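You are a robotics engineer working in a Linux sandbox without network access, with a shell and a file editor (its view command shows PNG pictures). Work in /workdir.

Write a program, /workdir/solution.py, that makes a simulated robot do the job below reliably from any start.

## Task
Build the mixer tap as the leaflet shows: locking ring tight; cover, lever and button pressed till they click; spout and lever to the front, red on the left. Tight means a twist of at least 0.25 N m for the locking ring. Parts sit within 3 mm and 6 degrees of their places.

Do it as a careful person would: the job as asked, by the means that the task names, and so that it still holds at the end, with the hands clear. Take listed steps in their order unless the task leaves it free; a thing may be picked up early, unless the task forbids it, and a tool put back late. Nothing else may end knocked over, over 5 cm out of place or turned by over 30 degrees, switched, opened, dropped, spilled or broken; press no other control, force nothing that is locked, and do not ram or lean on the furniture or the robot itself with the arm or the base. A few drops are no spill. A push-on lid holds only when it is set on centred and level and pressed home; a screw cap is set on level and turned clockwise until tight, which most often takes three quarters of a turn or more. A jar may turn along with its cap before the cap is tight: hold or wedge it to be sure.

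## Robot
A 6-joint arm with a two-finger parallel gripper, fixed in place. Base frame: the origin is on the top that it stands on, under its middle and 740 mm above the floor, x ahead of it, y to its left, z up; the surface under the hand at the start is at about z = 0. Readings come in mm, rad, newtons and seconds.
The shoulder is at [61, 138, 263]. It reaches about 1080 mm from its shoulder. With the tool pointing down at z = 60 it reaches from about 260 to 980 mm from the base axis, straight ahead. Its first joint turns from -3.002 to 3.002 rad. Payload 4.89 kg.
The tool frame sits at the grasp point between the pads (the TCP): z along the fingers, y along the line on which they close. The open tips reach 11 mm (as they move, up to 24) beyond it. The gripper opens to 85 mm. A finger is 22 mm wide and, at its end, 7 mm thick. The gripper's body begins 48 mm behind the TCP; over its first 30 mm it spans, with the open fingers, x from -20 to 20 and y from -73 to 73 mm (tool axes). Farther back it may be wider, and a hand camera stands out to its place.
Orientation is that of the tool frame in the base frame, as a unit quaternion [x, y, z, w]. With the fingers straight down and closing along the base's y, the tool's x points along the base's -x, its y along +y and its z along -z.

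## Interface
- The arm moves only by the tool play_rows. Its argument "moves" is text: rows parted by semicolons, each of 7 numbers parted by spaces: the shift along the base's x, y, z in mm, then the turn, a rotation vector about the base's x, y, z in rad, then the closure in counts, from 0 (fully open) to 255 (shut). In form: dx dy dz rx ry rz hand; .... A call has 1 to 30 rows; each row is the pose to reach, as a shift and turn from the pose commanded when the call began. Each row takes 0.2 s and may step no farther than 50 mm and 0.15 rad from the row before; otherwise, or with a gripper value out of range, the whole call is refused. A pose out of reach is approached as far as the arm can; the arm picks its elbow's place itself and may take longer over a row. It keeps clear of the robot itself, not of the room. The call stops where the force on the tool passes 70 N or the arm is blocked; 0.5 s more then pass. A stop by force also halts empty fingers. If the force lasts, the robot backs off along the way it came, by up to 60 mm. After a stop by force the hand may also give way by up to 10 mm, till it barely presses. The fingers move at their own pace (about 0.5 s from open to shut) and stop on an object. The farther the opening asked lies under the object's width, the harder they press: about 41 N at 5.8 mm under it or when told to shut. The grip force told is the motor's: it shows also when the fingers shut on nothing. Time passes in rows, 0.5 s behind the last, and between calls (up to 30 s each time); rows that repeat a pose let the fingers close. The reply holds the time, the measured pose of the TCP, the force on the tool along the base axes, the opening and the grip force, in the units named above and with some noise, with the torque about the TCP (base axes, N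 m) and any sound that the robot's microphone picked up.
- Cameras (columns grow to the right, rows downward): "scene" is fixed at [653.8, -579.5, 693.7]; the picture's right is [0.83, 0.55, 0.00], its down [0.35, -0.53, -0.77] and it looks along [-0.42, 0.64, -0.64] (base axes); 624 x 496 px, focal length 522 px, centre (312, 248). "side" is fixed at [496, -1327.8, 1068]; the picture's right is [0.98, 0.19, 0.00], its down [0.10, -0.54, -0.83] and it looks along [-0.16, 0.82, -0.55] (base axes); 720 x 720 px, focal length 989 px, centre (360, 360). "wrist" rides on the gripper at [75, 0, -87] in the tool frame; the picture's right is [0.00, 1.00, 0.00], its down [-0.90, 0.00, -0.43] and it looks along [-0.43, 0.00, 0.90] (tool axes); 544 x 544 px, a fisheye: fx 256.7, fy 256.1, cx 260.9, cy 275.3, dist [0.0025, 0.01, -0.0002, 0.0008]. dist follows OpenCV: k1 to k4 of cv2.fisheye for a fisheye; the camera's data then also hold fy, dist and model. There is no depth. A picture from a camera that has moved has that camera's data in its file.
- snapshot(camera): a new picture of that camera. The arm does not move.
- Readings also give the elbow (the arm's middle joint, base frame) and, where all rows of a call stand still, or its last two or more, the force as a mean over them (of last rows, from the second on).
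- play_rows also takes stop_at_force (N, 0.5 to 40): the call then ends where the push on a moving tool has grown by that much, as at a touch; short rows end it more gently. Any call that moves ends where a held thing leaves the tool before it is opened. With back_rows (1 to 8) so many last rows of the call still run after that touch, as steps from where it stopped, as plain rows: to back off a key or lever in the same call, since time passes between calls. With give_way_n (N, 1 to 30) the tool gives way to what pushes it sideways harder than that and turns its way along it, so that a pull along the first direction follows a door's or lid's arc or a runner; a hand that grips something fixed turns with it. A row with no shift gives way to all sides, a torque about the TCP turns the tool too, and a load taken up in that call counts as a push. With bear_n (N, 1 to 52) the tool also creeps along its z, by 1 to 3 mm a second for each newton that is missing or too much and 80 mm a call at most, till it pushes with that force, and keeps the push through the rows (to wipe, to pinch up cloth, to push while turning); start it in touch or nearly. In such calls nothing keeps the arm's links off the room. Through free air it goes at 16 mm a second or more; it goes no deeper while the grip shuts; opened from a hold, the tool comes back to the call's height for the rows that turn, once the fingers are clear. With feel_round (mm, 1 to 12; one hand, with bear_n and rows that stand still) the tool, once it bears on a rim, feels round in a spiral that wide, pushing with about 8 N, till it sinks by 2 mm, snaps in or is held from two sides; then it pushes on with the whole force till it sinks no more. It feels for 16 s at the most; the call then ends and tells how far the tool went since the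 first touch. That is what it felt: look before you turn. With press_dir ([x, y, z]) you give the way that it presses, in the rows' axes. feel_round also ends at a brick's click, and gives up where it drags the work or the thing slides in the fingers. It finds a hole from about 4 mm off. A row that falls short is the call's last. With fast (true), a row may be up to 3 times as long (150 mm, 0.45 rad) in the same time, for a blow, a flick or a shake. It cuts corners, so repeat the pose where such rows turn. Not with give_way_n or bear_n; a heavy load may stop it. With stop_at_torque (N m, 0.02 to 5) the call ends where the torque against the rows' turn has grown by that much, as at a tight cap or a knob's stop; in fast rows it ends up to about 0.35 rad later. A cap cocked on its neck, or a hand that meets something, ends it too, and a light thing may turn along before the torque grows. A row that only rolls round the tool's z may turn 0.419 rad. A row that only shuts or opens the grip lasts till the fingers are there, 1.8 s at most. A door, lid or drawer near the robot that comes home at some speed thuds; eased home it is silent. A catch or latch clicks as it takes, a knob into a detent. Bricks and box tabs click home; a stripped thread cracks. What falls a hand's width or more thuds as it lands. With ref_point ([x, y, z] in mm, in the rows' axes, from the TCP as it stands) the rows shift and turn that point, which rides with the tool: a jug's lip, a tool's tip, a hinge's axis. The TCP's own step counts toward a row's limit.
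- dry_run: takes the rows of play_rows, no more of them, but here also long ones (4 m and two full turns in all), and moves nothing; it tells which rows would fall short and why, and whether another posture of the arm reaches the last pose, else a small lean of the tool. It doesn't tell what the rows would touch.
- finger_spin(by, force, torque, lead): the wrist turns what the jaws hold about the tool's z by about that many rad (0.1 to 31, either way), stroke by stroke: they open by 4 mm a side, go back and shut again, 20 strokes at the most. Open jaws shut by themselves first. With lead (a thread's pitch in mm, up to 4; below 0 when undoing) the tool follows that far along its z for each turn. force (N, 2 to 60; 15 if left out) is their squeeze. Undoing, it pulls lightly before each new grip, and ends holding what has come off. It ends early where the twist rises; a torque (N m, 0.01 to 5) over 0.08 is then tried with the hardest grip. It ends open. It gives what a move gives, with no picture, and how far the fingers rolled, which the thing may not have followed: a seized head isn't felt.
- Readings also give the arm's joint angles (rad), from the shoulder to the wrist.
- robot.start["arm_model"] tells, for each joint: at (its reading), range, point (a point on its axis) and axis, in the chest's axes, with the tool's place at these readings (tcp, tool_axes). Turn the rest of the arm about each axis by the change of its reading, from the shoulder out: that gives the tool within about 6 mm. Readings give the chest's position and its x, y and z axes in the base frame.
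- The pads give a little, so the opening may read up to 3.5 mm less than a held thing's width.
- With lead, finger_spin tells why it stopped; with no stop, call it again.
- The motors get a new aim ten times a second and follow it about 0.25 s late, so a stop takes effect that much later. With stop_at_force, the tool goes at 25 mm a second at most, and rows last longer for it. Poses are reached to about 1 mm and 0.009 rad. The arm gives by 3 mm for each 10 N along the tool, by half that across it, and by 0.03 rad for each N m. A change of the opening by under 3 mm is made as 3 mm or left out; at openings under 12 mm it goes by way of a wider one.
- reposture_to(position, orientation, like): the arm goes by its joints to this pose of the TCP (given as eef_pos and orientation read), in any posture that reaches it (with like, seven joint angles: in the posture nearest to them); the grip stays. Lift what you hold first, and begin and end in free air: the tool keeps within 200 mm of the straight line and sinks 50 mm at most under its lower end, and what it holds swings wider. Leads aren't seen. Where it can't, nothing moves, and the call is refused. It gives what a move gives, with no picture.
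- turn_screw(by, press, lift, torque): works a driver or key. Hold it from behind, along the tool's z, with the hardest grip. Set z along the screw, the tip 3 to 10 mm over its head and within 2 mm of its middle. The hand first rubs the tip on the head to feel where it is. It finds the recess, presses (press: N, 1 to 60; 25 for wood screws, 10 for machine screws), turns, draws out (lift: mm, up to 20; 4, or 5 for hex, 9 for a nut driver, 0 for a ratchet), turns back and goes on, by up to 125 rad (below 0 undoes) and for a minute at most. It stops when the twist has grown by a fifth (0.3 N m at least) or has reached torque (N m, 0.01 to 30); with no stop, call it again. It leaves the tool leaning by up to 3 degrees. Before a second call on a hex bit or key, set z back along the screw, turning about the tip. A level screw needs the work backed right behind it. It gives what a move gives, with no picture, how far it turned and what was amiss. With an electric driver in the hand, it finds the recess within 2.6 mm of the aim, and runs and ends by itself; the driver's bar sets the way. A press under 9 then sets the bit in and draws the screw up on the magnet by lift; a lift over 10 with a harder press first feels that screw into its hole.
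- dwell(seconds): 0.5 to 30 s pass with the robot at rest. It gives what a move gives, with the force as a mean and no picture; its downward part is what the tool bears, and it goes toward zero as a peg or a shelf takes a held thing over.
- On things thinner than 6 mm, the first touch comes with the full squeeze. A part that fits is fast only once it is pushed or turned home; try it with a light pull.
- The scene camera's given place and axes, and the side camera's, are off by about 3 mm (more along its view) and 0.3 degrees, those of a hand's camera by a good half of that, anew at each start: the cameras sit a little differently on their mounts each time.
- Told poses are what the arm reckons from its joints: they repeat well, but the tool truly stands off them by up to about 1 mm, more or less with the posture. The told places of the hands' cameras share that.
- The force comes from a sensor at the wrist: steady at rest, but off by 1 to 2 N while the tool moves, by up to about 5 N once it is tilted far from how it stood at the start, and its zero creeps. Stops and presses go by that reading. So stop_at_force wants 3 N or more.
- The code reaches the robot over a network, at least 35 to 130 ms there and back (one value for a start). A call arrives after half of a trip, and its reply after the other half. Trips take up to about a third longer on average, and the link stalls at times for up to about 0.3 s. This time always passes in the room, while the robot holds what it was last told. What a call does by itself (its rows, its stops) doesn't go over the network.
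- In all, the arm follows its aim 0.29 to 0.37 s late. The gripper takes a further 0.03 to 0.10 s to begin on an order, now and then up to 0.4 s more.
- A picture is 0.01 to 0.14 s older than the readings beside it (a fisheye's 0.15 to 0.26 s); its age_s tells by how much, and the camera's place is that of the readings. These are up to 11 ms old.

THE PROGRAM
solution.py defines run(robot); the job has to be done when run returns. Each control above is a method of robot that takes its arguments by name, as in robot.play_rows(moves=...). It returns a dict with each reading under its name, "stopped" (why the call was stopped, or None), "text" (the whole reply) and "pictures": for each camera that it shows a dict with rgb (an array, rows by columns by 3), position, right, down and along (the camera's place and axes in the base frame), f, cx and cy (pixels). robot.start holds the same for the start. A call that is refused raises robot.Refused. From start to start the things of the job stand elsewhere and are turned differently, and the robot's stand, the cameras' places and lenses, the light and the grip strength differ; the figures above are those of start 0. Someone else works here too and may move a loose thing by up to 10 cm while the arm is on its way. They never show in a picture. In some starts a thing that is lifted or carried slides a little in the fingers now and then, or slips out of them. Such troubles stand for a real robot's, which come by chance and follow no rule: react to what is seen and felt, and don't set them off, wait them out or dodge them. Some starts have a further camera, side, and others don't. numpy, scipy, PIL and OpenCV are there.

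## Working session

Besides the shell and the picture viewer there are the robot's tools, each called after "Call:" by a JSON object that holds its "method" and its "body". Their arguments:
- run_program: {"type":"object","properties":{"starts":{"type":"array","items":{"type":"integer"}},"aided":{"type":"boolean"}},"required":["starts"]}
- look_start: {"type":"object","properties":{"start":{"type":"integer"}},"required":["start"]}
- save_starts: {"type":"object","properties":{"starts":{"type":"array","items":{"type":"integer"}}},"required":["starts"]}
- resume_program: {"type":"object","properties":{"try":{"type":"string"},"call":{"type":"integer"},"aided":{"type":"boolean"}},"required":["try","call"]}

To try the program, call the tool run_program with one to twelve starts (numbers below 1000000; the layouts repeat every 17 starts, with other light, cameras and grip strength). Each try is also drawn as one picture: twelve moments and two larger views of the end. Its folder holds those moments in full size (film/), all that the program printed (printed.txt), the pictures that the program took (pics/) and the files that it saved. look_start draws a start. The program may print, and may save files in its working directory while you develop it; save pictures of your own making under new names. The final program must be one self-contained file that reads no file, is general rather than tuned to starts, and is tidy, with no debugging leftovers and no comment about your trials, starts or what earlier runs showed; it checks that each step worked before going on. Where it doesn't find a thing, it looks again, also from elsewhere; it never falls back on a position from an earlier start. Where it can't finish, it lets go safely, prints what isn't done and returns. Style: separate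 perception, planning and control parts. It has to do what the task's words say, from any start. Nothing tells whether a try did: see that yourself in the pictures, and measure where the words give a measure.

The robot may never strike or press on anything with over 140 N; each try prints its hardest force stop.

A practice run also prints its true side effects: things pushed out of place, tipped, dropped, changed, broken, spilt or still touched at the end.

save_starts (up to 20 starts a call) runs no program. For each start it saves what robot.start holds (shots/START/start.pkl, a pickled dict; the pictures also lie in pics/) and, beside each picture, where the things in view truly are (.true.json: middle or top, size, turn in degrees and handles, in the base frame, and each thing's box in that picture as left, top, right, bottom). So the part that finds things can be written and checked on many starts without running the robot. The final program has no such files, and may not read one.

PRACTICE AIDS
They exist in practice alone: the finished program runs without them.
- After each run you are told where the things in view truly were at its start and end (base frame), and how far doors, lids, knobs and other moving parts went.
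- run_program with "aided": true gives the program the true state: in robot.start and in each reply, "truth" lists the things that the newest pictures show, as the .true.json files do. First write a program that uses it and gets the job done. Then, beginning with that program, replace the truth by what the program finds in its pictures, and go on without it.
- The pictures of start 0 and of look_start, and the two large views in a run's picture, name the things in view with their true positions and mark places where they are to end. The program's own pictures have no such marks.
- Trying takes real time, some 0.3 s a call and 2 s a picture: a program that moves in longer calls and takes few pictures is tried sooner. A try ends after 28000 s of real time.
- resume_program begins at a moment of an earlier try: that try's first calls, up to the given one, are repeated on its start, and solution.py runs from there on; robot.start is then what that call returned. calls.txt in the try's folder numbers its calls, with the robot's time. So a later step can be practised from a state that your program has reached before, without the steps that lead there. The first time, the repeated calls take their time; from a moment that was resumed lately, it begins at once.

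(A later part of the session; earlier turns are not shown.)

Call:
{"method": "run_program", "body": {"starts": [168,169,170,171,172,173,174,175,176,177,178,179]}}

```text
start 168: the program ran to its end; ended at 595 s after 387 calls; force stops 0; side effects: none; picture: runs/070_start168/film.png
truly, at the start (base frame, mm): slip ring middle [253.0, 525.0, 19.0], turned -89.0 degrees; swivel spout middle [339.0, 402.0, 35.0], turned -89.0 degrees; ceramic cartridge middle [291.0, 463.0, 44.0], turned 71.0 degrees; locking ring middle [236.0, -90.0, 21.0], turned -143.0 degrees; dome cover middle [364.0, -104.0, 23.0], turned -178.0 degrees; tap lever middle [373.0, -197.0, 30.0], turned 98.0 degrees; index button middle [429.0, -93.0, 16.0], turned -135.0 degrees; spout board middle [315.0, 461.0, 19.0], turned -89.0 degrees
truly, at the end (base frame, mm): slip ring middle [354.0, 179.0, 39.0], turned -171.0 degrees; swivel spout middle [302.0, 180.0, 70.0], turned -91.0 degrees; ceramic cartridge middle [352.0, 179.0, 111.0], turned -91.0 degrees; locking ring middle [353.0, 179.0, 108.0], turned -97.0 degrees; dome cover middle [353.0, 179.0, 111.0], turned -135.0 degrees; tap lever middle [314.0, 180.0, 153.0], turned -91.0 degrees; index button middle [354.0, 179.0, 160.0], turned -90.0 degrees; tap body middle [331.0, 180.0, 53.0], turned -90.0 degrees; leaflet middle [558.0, 186.0, 133.0], turned -92.0 degrees; spout board middle [315.0, 461.0, 19.0], turned -89.0 degrees; lever board middle [320.0, -105.0, 11.0], turned -90.0 degrees
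Trying again: the fingers did not close on the button.
The tap is built.

start 169: the program ran to its end; ended at 488 s after 293 calls; force stops 0; side effects: none; picture: runs/070_start169/film.png
truly, at the start (base frame, mm): slip ring middle [226.0, 396.0, 19.0], turned -83.0 degrees; swivel spout middle [323.0, 282.0, 35.0], turned -83.0 degrees; ceramic cartridge middle [372.0, 405.0, 44.0], turned 92.0 degrees; locking ring middle [234.0, -193.0, 21.0], turned 112.0 degrees; dome cover middle [234.0, -311.0, 23.0], turned 151.0 degrees; tap lever middle [372.0, -240.0, 30.0], turned 111.0 degrees; index button middle [319.0, -108.0, 16.0], turned -101.0 degrees; spout board middle [293.0, 339.0, 19.0], turned -83.0 degrees; tap body middle [331.0, 80.0, 53.0], turned -90.0 degrees
truly, at the end (base frame, mm): slip ring middle [353.0, 79.0, 39.0], turned 179.0 degrees; swivel spout middle [302.0, 81.0, 70.0], turned -92.0 degrees; ceramic cartridge middle [352.0, 79.0, 111.0], turned -91.0 degrees; locking ring middle [353.0, 80.0, 108.0], turned 159.0 degrees; dome cover middle [353.0, 80.0, 111.0], turned -124.0 degrees; tap lever middle [313.0, 80.0, 153.0], turned -91.0 degrees; index button middle [353.0, 79.0, 160.0], turned -93.0 degrees; tap body middle [330.0, 80.0, 53.0], turned -91.0 degrees; leaflet middle [551.0, 63.0, 133.0], turned -91.0 degrees; spout board middle [293.0, 339.0, 19.0], turned -83.0 degrees; lever board middle [314.0, -210.0, 11.0], turned -90.0 degrees
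Trying again: the arm was stopped on its way.
The tap is built.

start 170: the program ran to its end; ended at 509 s after 292 calls; force stops 0; side effects: none; picture: runs/070_start170/film.png
truly, at the start (base frame, mm): slip ring middle [-10.0, 345.0, 19.0], turned -57.0 degrees; swivel spout middle [127.0, 284.0, 35.0], turned -57.0 degrees; ceramic cartridge middle [121.0, 391.0, 44.0], turned -152.0 degrees; locking ring middle [457.0, 9.0, 21.0], turned -79.0 degrees; dome cover middle [388.0, -81.0, 23.0], turned -77.0 degrees; tap lever middle [584.0, -108.0, 30.0], turned 29.0 degrees; index button middle [526.0, -187.0, 16.0], turned 54.0 degrees; leaflet middle [417.0, 368.0, 133.0], turned -46.0 degrees; tap body middle [319.0, 149.0, 53.0], turned -45.0 degrees; spout board middle [76.0, 322.0, 19.0], turned -57.0 degrees; lever board middle [513.0, -60.0, 11.0], turned -45.0 degrees
truly, at the end (base frame, mm): slip ring middle [334.0, 165.0, 39.0], turned -90.0 degrees; swivel spout middle [298.0, 129.0, 70.0], turned -45.0 degrees; ceramic cartridge middle [333.0, 163.0, 111.0], turned -45.0 degrees; locking ring middle [334.0, 165.0, 108.0], turned -46.0 degrees; dome cover middle [334.0, 165.0, 111.0], turned 5.0 degrees; tap lever middle [306.0, 136.0, 153.0], turned -45.0 degrees; index button middle [334.0, 165.0, 160.0], turned -46.0 degrees; tap body middle [318.0, 149.0, 53.0], turned -45.0 degrees; leaflet middle [417.0, 368.0, 133.0], turned -46.0 degrees; lever board middle [513.0, -60.0, 11.0], turned -45.0 degrees; spout board middle [75.0, 322.0, 19.0], turned -58.0 degrees
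The tap is built.

start 171: the program ran to its end; ended at 451 s after 261 calls; force stops 0; side effects: none; picture: runs/070_start171/film.png
truly, at the start (base frame, mm): slip ring middle [214.0, 236.0, 19.0], turned -79.0 degrees; swivel spout middle [318.0, 128.0, 35.0], turned -79.0 degrees; ceramic cartridge middle [383.0, 235.0, 44.0], turned -178.0 degrees; locking ring middle [211.0, -307.0, 21.0], turned 67.0 degrees; dome cover middle [242.0, -429.0, 23.0], turned -97.0 degrees; tap lever middle [366.0, -468.0, 30.0], turned -54.0 degrees; index button middle [241.0, -507.0, 16.0], turned -102.0 degrees; leaflet middle [561.0, -82.0, 133.0], turned -90.0 degrees; tap body middle [331.0, -120.0, 53.0], turned -90.0 degrees; spout board middle [285.0, 183.0, 19.0], turned -79.0 degrees
truly, at the end (base frame, mm): slip ring middle [353.0, -120.0, 39.0], turned -113.0 degrees; swivel spout middle [302.0, -119.0, 70.0], turned -91.0 degrees; ceramic cartridge middle [352.0, -119.0, 111.0], turned -90.0 degrees; locking ring middle [353.0, -120.0, 108.0], turned 133.0 degrees; dome cover middle [353.0, -120.0, 111.0], turned -9.0 degrees; tap lever middle [313.0, -119.0, 153.0], turned -91.0 degrees; index button middle [353.0, -119.0, 160.0], turned -89.0 degrees; tap body middle [330.0, -120.0, 53.0], turned -90.0 degrees; leaflet middle [561.0, -82.0, 133.0], turned -90.0 degrees; spout board middle [285.0, 183.0, 19.0], turned -79.0 degrees; lever board middle [303.0, -425.0, 11.0], turned -97.0 degrees
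The tap is built.

start 172: the program ran to its end; ended at 499 s after 284 calls; force stops 0; side effects: none; picture: runs/070_start172/film.png
truly, at the start (base frame, mm): slip ring middle [227.0, 401.0, 19.0], turned -88.0 degrees; swivel spout middle [315.0, 280.0, 35.0], turned -88.0 degrees; ceramic cartridge middle [313.0, 342.0, 44.0], turned -160.0 degrees; locking ring middle [326.0, -96.0, 21.0], turned 51.0 degrees; dome cover middle [422.0, -276.0, 23.0], turned -34.0 degrees; tap lever middle [368.0, -178.0, 30.0], turned 93.0 degrees; index button middle [253.0, -308.0, 16.0], turned -6.0 degrees; lever board middle [320.0, -205.0, 11.0], turned -90.0 degrees; leaflet middle [561.0, 84.0, 133.0], turned -91.0 degrees
truly, at the end (base frame, mm): slip ring middle [353.0, 80.0, 39.0], turned -135.0 degrees; swivel spout middle [302.0, 81.0, 70.0], turned -91.0 degrees; ceramic cartridge middle [352.0, 80.0, 111.0], turned -90.0 degrees; locking ring middle [353.0, 81.0, 108.0], turned 79.0 degrees; dome cover middle [353.0, 81.0, 111.0], turned 48.0 degrees; tap lever middle [314.0, 80.0, 153.0], turned -89.0 degrees; index button middle [354.0, 80.0, 160.0], turned -88.0 degrees; tap body middle [331.0, 80.0, 53.0], turned -90.0 degrees; leaflet middle [561.0, 84.0, 133.0], turned -91.0 degrees; spout board middle [289.0, 339.0, 19.0], turned -88.0 degrees; lever board middle [321.0, -205.0, 11.0], turned -90.0 degrees
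The tap is built.

start 173: the program ran to its end; ended at 474 s after 279 calls; force stops 0; side effects: none; picture: runs/070_start173/film.png
truly, at the start (base frame, mm): slip ring middle [-10.0, 363.0, 19.0], turned -54.0 degrees; swivel spout middle [130.0, 310.0, 35.0], turned -54.0 degrees; ceramic cartridge middle [107.0, 387.0, 44.0], turned 105.0 degrees; locking ring middle [452.0, 57.0, 21.0], turned -39.0 degrees; dome cover middle [400.0, -72.0, 23.0], turned -169.0 degrees; tap lever middle [575.0, -20.0, 30.0], turned 82.0 degrees; index button middle [395.0, 34.0, 16.0], turned -10.0 degrees; leaflet middle [440.0, 341.0, 133.0], turned -45.0 degrees; tap body middle [283.0, 184.0, 53.0], turned -45.0 degrees; spout board middle [77.0, 345.0, 19.0], turned -54.0 degrees; lever board middle [477.0, -25.0, 11.0], turned -45.0 degrees
truly, at the end (base frame, mm): slip ring middle [299.0, 200.0, 39.0], turned -91.0 degrees; swivel spout middle [262.0, 165.0, 70.0], turned -46.0 degrees; ceramic cartridge middle [298.0, 199.0, 111.0], turned -45.0 degrees; locking ring middle [298.0, 200.0, 108.0], turned 15.0 degrees; dome cover middle [298.0, 200.0, 111.0], turned -95.0 degrees; tap lever middle [270.0, 172.0, 153.0], turned -45.0 degrees; index button middle [299.0, 200.0, 160.0], turned -43.0 degrees; tap body middle [283.0, 184.0, 53.0], turned -45.0 degrees; leaflet middle [440.0, 341.0, 133.0], turned -45.0 degrees; spout board middle [77.0, 345.0, 19.0], turned -54.0 degrees; lever board middle [477.0, -25.0, 11.0], turned -45.0 degrees
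The tap is built.

start 174: the program ran to its end; ended at 683 s after 362 calls; force stops 0; side effects: none; picture: runs/070_start174/film.png
truly, at the start (base frame, mm): slip ring middle [2.0, 315.0, 19.0], turned -58.0 degrees; swivel spout middle [139.0, 252.0, 35.0], turned -58.0 degrees; ceramic cartridge middle [85.0, 418.0, 44.0], turned 39.0 degrees; locking ring middle [468.0, -17.0, 21.0], turned -162.0 degrees; dome cover middle [520.0, -137.0, 23.0], turned 43.0 degrees; tap lever middle [637.0, -101.0, 30.0], turned 100.0 degrees; index button middle [385.0, -54.0, 16.0], turned -103.0 degrees; lever board middle [501.0, -69.0, 11.0], turned -50.0 degrees; leaflet middle [468.0, 313.0, 133.0], turned -44.0 degrees; tap body middle [319.0, 149.0, 53.0], turned -45.0 degrees
truly, at the end (base frame, mm): slip ring middle [335.0, 165.0, 39.0], turned -89.0 degrees; swivel spout middle [298.0, 129.0, 70.0], turned -46.0 degrees; ceramic cartridge middle [333.0, 164.0, 111.0], turned -45.0 degrees; locking ring middle [334.0, 165.0, 108.0], turned -122.0 degrees; dome cover middle [334.0, 165.0, 111.0], turned 120.0 degrees; tap lever middle [305.0, 137.0, 153.0], turned -45.0 degrees; index button middle [334.0, 165.0, 160.0], turned -45.0 degrees; tap body middle [318.0, 149.0, 53.0], turned -45.0 degrees; leaflet middle [468.0, 313.0, 133.0], turned -44.0 degrees; spout board middle [88.0, 291.0, 19.0], turned -58.0 degrees; lever board middle [505.0, -71.0, 11.0], turned -50.0 degrees
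Trying again: the fingers did not close on the button.
The tap is built.

start 175: the program ran to its end; ended at 492 s after 278 calls; force stops 0; side effects: none; picture: runs/070_start175/film.png
truly, at the start (base frame, mm): slip ring middle [214.0, 328.0, 19.0], turned -101.0 degrees; swivel spout middle [270.0, 188.0, 35.0], turned -101.0 degrees; ceramic cartridge middle [343.0, 247.0, 44.0], turned 175.0 degrees; locking ring middle [346.0, -258.0, 21.0], turned -86.0 degrees; dome cover middle [255.0, -411.0, 23.0], turned -14.0 degrees; tap lever middle [385.0, -347.0, 30.0], turned 104.0 degrees; index button middle [394.0, -270.0, 16.0], turned 93.0 degrees; leaflet middle [552.0, 0.0, 133.0], turned -90.0 degrees; tap body middle [331.0, -20.0, 53.0], turned -90.0 degrees; lever board middle [296.0, -331.0, 11.0], turned -86.0 degrees
truly, at the end (base frame, mm): slip ring middle [354.0, -20.0, 39.0], turned -151.0 degrees; swivel spout middle [302.0, -19.0, 70.0], turned -91.0 degrees; ceramic cartridge middle [352.0, -20.0, 111.0], turned -90.0 degrees; locking ring middle [353.0, -20.0, 108.0], turned -50.0 degrees; dome cover middle [353.0, -20.0, 111.0], turned 76.0 degrees; tap lever middle [313.0, -20.0, 153.0], turned -90.0 degrees; index button middle [353.0, -20.0, 160.0], turned -91.0 degrees; tap body middle [330.0, -20.0, 53.0], turned -90.0 degrees; leaflet middle [552.0, 0.0, 133.0], turned -90.0 degrees; spout board middle [259.0, 252.0, 19.0], turned -101.0 degrees; lever board middle [296.0, -331.0, 11.0], turned -86.0 degrees
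The tap is built.

start 176: the program ran to its end; ended at 482 s after 278 calls; force stops 0; side effects: none; picture: runs/070_start176/film.png
truly, at the start (base frame, mm): slip ring middle [848.0, -214.0, 19.0], turned -168.0 degrees; swivel spout middle [744.0, -322.0, 35.0], turned -167.0 degrees; ceramic cartridge middle [820.0, -290.0, 44.0], turned -68.0 degrees; locking ring middle [304.0, -221.0, 21.0], turned -137.0 degrees; dome cover middle [257.0, -389.0, 23.0], turned -74.0 degrees; tap lever middle [134.0, -322.0, 30.0], turned -23.0 degrees; index button middle [238.0, -214.0, 16.0], turned 77.0 degrees; tap body middle [480.0, -330.0, 53.0], turned -180.0 degrees; spout board middle [798.0, -287.0, 19.0], turned -168.0 degrees; leaflet middle [479.0, -558.0, 133.0], turned -180.0 degrees
truly, at the end (base frame, mm): slip ring middle [479.0, -353.0, 39.0], turned 158.0 degrees; swivel spout middle [480.0, -302.0, 70.0], turned 179.0 degrees; ceramic cartridge middle [480.0, -351.0, 111.0], turned 180.0 degrees; locking ring middle [480.0, -353.0, 108.0], turned 175.0 degrees; dome cover middle [480.0, -353.0, 111.0], turned -89.0 degrees; tap lever middle [480.0, -313.0, 153.0], turned 180.0 degrees; index button middle [480.0, -353.0, 160.0], turned -180.0 degrees; tap body middle [480.0, -330.0, 53.0], turned 180.0 degrees; leaflet middle [479.0, -558.0, 133.0], turned -180.0 degrees; lever board middle [195.0, -320.0, 11.0], turned -180.0 degrees; spout board middle [798.0, -286.0, 19.0], turned -168.0 degrees
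The tap is built.

start 177: the program ran to its end; ended at 446 s after 249 calls; force stops 0; side effects: none; picture: runs/070_start177/film.png
truly, at the start (base frame, mm): slip ring middle [223.0, 462.0, 19.0], turned -113.0 degrees; swivel spout middle [251.0, 314.0, 35.0], turned -113.0 degrees; ceramic cartridge middle [356.0, 343.0, 44.0], turned -37.0 degrees; locking ring middle [354.0, -147.0, 21.0], turned -86.0 degrees; dome cover middle [234.0, -233.0, 23.0], turned 69.0 degrees; tap lever middle [364.0, -296.0, 30.0], turned 88.0 degrees; index button middle [299.0, -172.0, 16.0], turned 160.0 degrees; spout board middle [253.0, 379.0, 19.0], turned -113.0 degrees; tap body middle [331.0, 80.0, 53.0], turned -90.0 degrees
truly, at the end (base frame, mm): slip ring middle [354.0, 80.0, 39.0], turned -178.0 degrees; swivel spout middle [302.0, 81.0, 70.0], turned -91.0 degrees; ceramic cartridge middle [352.0, 80.0, 111.0], turned -90.0 degrees; locking ring middle [353.0, 80.0, 108.0], turned -77.0 degrees; dome cover middle [353.0, 80.0, 111.0], turned 141.0 degrees; tap lever middle [313.0, 80.0, 153.0], turned -90.0 degrees; index button middle [353.0, 80.0, 160.0], turned -89.0 degrees; tap body middle [331.0, 80.0, 53.0], turned -90.0 degrees; leaflet middle [558.0, 38.0, 133.0], turned -92.0 degrees; spout board middle [253.0, 379.0, 19.0], turned -113.0 degrees; lever board middle [304.0, -244.0, 11.0], turned -95.0 degrees
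The tap is built.

start 178: the program ran to its end; ended at 507 s after 279 calls; force stops 0; side effects: none; picture: runs/070_start178/film.png
truly, at the start (base frame, mm): slip ring middle [832.0, -216.0, 19.0], turned 167.0 degrees; swivel spout middle [692.0, -269.0, 35.0], turned 167.0 degrees; ceramic cartridge middle [845.0, -301.0, 44.0], turned 88.0 degrees; locking ring middle [148.0, -252.0, 21.0], turned -10.0 degrees; dome cover middle [236.0, -256.0, 23.0], turned 20.0 degrees; tap lever middle [118.0, -347.0, 30.0], turned 97.0 degrees; index button middle [210.0, -323.0, 16.0], turned -116.0 degrees
truly, at the end (base frame, mm): slip ring middle [480.0, -354.0, 39.0], turned 106.0 degrees; swivel spout middle [480.0, -302.0, 70.0], turned 179.0 degrees; ceramic cartridge middle [479.0, -352.0, 111.0], turned -180.0 degrees; locking ring middle [480.0, -353.0, 108.0], turned -35.0 degrees; dome cover middle [480.0, -353.0, 111.0], turned 6.0 degrees; tap lever middle [480.0, -313.0, 153.0], turned 180.0 degrees; index button middle [479.0, -353.0, 160.0], turned -179.0 degrees; tap body middle [480.0, -330.0, 53.0], turned 180.0 degrees; leaflet middle [449.0, -536.0, 133.0], turned -177.0 degrees; spout board middle [755.0, -260.0, 19.0], turned 167.0 degrees; lever board middle [198.0, -284.0, 11.0], turned -176.0 degrees
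The tap is built.

start 179: the program ran to its end; ended at 579 s after 308 calls; force stops 0; side effects: none; picture: runs/070_start179/film.png
truly, at the start (base frame, mm): slip ring middle [231.0, 856.0, 19.0], turned -104.0 degrees; swivel spout middle [281.0, 714.0, 35.0], turned -104.0 degrees; ceramic cartridge middle [227.0, 793.0, 44.0], turned -13.0 degrees; locking ring middle [389.0, 302.0, 21.0], turned 99.0 degrees; dome cover middle [397.0, 90.0, 23.0], turned 17.0 degrees; tap lever middle [316.0, 103.0, 30.0], turned -2.0 degrees; index button middle [405.0, 180.0, 16.0], turned 143.0 degrees
truly, at the end (base frame, mm): slip ring middle [354.0, 479.0, 39.0], turned 164.0 degrees; swivel spout middle [303.0, 481.0, 70.0], turned -92.0 degrees; ceramic cartridge middle [352.0, 479.0, 111.0], turned -90.0 degrees; locking ring middle [353.0, 480.0, 108.0], turned 71.0 degrees; dome cover middle [353.0, 480.0, 111.0], turned 21.0 degrees; tap lever middle [314.0, 479.0, 153.0], turned -90.0 degrees; index button middle [354.0, 479.0, 160.0], turned -88.0 degrees; tap body middle [331.0, 480.0, 53.0], turned -90.0 degrees; leaflet middle [554.0, 481.0, 133.0], turned -89.0 degrees; lever board middle [309.0, 200.0, 11.0], turned -92.0 degrees; spout board middle [274.0, 778.0, 19.0], turned -104.0 degrees
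Trying again: the arm was stopped on its way.
The tap is built.
```

```bash
cd /workdir; for s in 168 169 174 179; do echo "== $s"; cat runs/070_start$s/printed.txt; head -c 600 runs/070_start$s/calls.txt; echo; grep -n -i "stop\|thud\|left\|slip" runs/070_start$s/calls.txt | cut -c1-200 | tail -30; done
```

```text
== 168
Trying again: the fingers did not close on the button.
The tap is built.
1 1.5 s play_rows
2 1.6 s snapshot
3 1.9 s dry_run
4 5.6 s play_rows
5 6.5 s play_rows
6 6.5 s snapshot
7 6.8 s dry_run
8 8.9 s play_rows
9 8.9 s snapshot
10 9.1 s dry_run
11 11.3 s play_rows
12 11.4 s snapshot
13 11.6 s dry_run
14 15.1 s play_rows
15 15.1 s snapshot
16 15.2 s dry_run
17 18.8 s play_rows
18 18.8 s snapshot
19 19.1 s dry_run
20 22.8 s play_rows
21 24.3 s play_rows
22 24.3 s snapshot
23 25.6 s dry_run
24 29.4 s play_rows
25 31.3 s play_rows
26 31.3 s snapshot
27 32.6 s dry_run
28 36.5 s play_rows
29 39.0 s play_rows
30 39.1 s snapshot
31 39.2 s dry_run
32 41.5 s play_rows
33 41.
== 169
Trying again: the arm was stopped on its way.
The tap is built.
1 1.3 s play_rows
2 1.4 s snapshot
3 1.9 s dry_run
4 5.5 s play_rows
5 5.5 s snapshot
6 5.7 s dry_run
7 7.8 s play_rows
8 7.9 s snapshot
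9 8.0 s dry_run
10 10.3 s play_rows
11 10.3 s snapshot
12 10.5 s dry_run
13 14.0 s play_rows
14 14.0 s snapshot
15 14.2 s dry_run
16 17.6 s play_rows
17 17.7 s snapshot
18 17.9 s dry_run
19 21.6 s play_rows
20 23.3 s play_rows
21 23.4 s snapshot
22 24.5 s dry_run
23 28.2 s play_rows
24 30.1 s play_rows
25 30.1 s snapshot
26 31.3 s dry_run
27 35.0 s play_rows
28 37.3 s play_rows
29 37.4 s snapshot
30 37.5 s dry_run
31 39.8 s play_rows
32 39.9 s snapshot
33 40.
== 174
Trying again: the fingers did not close on the button.
The tap is built.
1 1.3 s play_rows
2 1.4 s snapshot
3 2.1 s dry_run
4 4.2 s play_rows
5 4.3 s snapshot
6 4.5 s dry_run
7 6.8 s play_rows
8 6.9 s snapshot
9 7.0 s dry_run
10 9.3 s play_rows
11 9.4 s snapshot
12 9.6 s dry_run
13 13.0 s play_rows
14 13.1 s snapshot
15 13.3 s dry_run
16 16.8 s play_rows
17 16.8 s snapshot
18 17.1 s dry_run
19 20.8 s play_rows
20 22.6 s play_rows
21 22.7 s snapshot
22 23.8 s dry_run
23 27.7 s play_rows
24 30.0 s play_rows
25 30.1 s snapshot
26 31.2 s dry_run
27 35.0 s play_rows
28 37.2 s play_rows
29 37.3 s snapshot
30 37.5 s dry_run
31 39.8 s play_rows
32 39.9 s snapshot
33 40.3 s
== 179
Trying again: the arm was stopped on its way.
The tap is built.
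1 1.2 s play_rows
2 1.2 s snapshot
3 1.5 s dry_run
4 4.6 s play_rows
5 4.7 s snapshot
6 4.9 s dry_run
7 7.2 s play_rows
8 7.4 s snapshot
9 7.5 s dry_run
10 9.8 s play_rows
11 9.8 s snapshot
12 10.0 s dry_run
13 13.5 s play_rows
14 13.5 s snapshot
15 13.7 s dry_run
16 17.2 s play_rows
17 17.2 s snapshot
18 17.5 s dry_run
19 21.2 s play_rows
20 22.1 s play_rows
21 22.1 s snapshot
22 23.4 s dry_run
23 27.2 s play_rows
24 28.7 s play_rows
25 28.7 s snapshot
26 30.0 s dry_run
27 30.1 s dry_run
28 33.9 s play_rows
29 35.8 s play_rows
30 35.8 s snapshot
31 36.0 s dry_run
32 39.7 s play_rows
33 40.5 s
```

View /workdir/runs/070_start168/film.png

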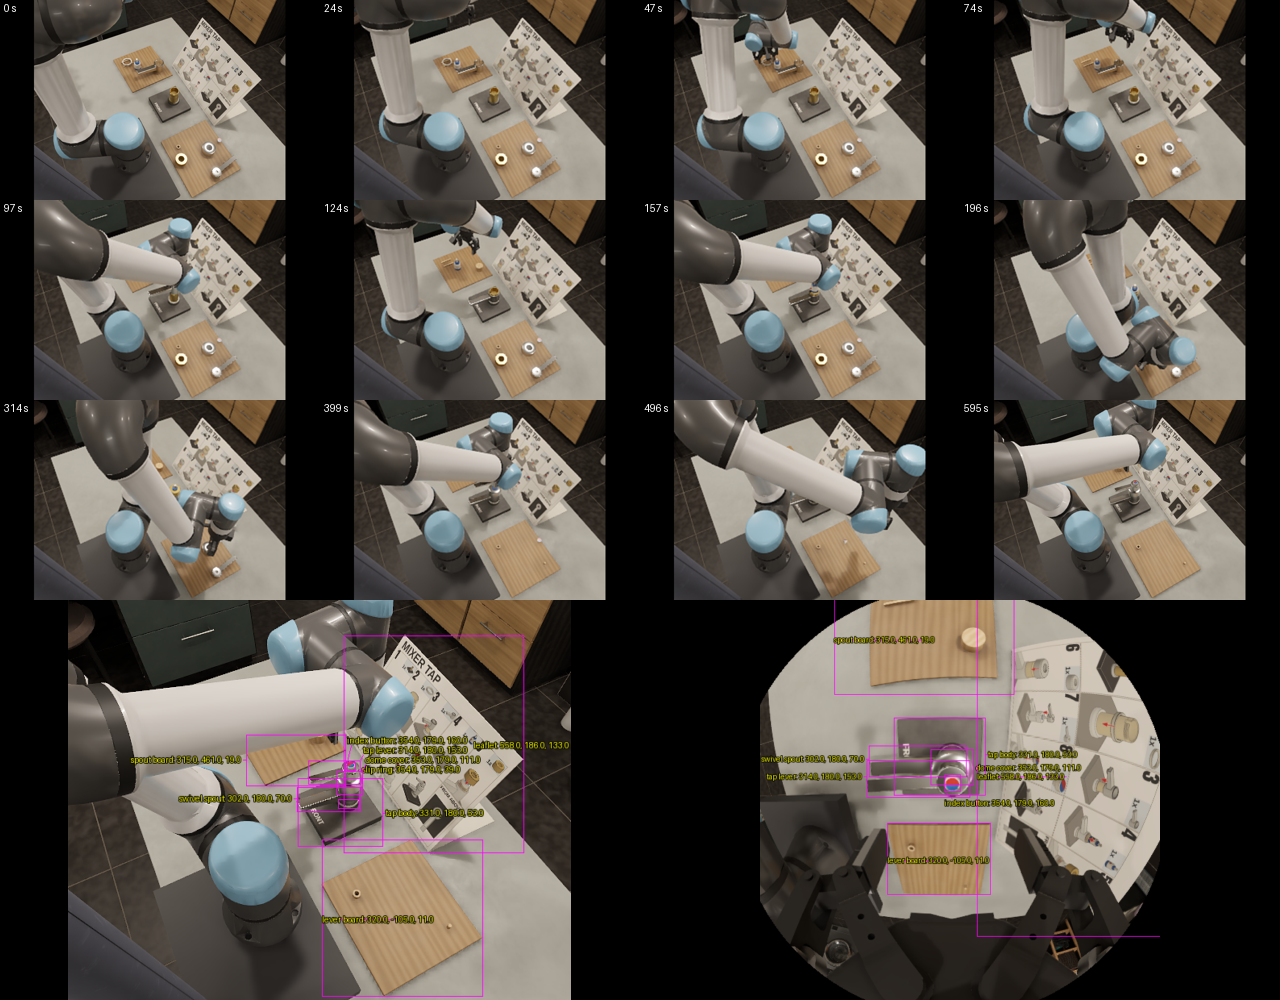

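```bash
cd /workdir; for s in 168 169 174 179 171; do ls runs/070_start$s/pics/*.png | wc -l; done; ls runs/070_start168/pics | head -6; python3 - <<'EOF'
from PIL import Image, ImageDraw
import glob
def sheet(s, sel, name, cols=8, size=200):
    fs=sorted(glob.glob(f'runs/070_start{s}/pics/*wrist.png'))[sel]
    rows=(len(fs)+cols-1)//cols
    im=Image.new('RGB',(cols*size,rows*size))
    d=ImageDraw.Draw(im)
    for i,f in enumerate(fs):
        im.paste(Image.open(f).convert('RGB').crop((72,40,472,440)).resize((size,size)),((i%cols)*size,(i//cols)*size))
        d.text(((i%cols)*size+3,(i//cols)*size+3),f.split('/')[-1][:3],fill=(255,255,0))
    im.save(name)
sheet(168,slice(-40,None),'/tmp/s168.png')
sheet(174,slice(-40,None),'/tmp/s174.png')
sheet(169,slice(-40,None),'/tmp/s169.png')
sheet(179,slice(-48,None),'/tmp/s179.png')
EOF
```

```text
59
48
66
57
45
000_scene.json
000_scene.png
000_side.json
000_side.png
000_wrist.json
000_wrist.png
```

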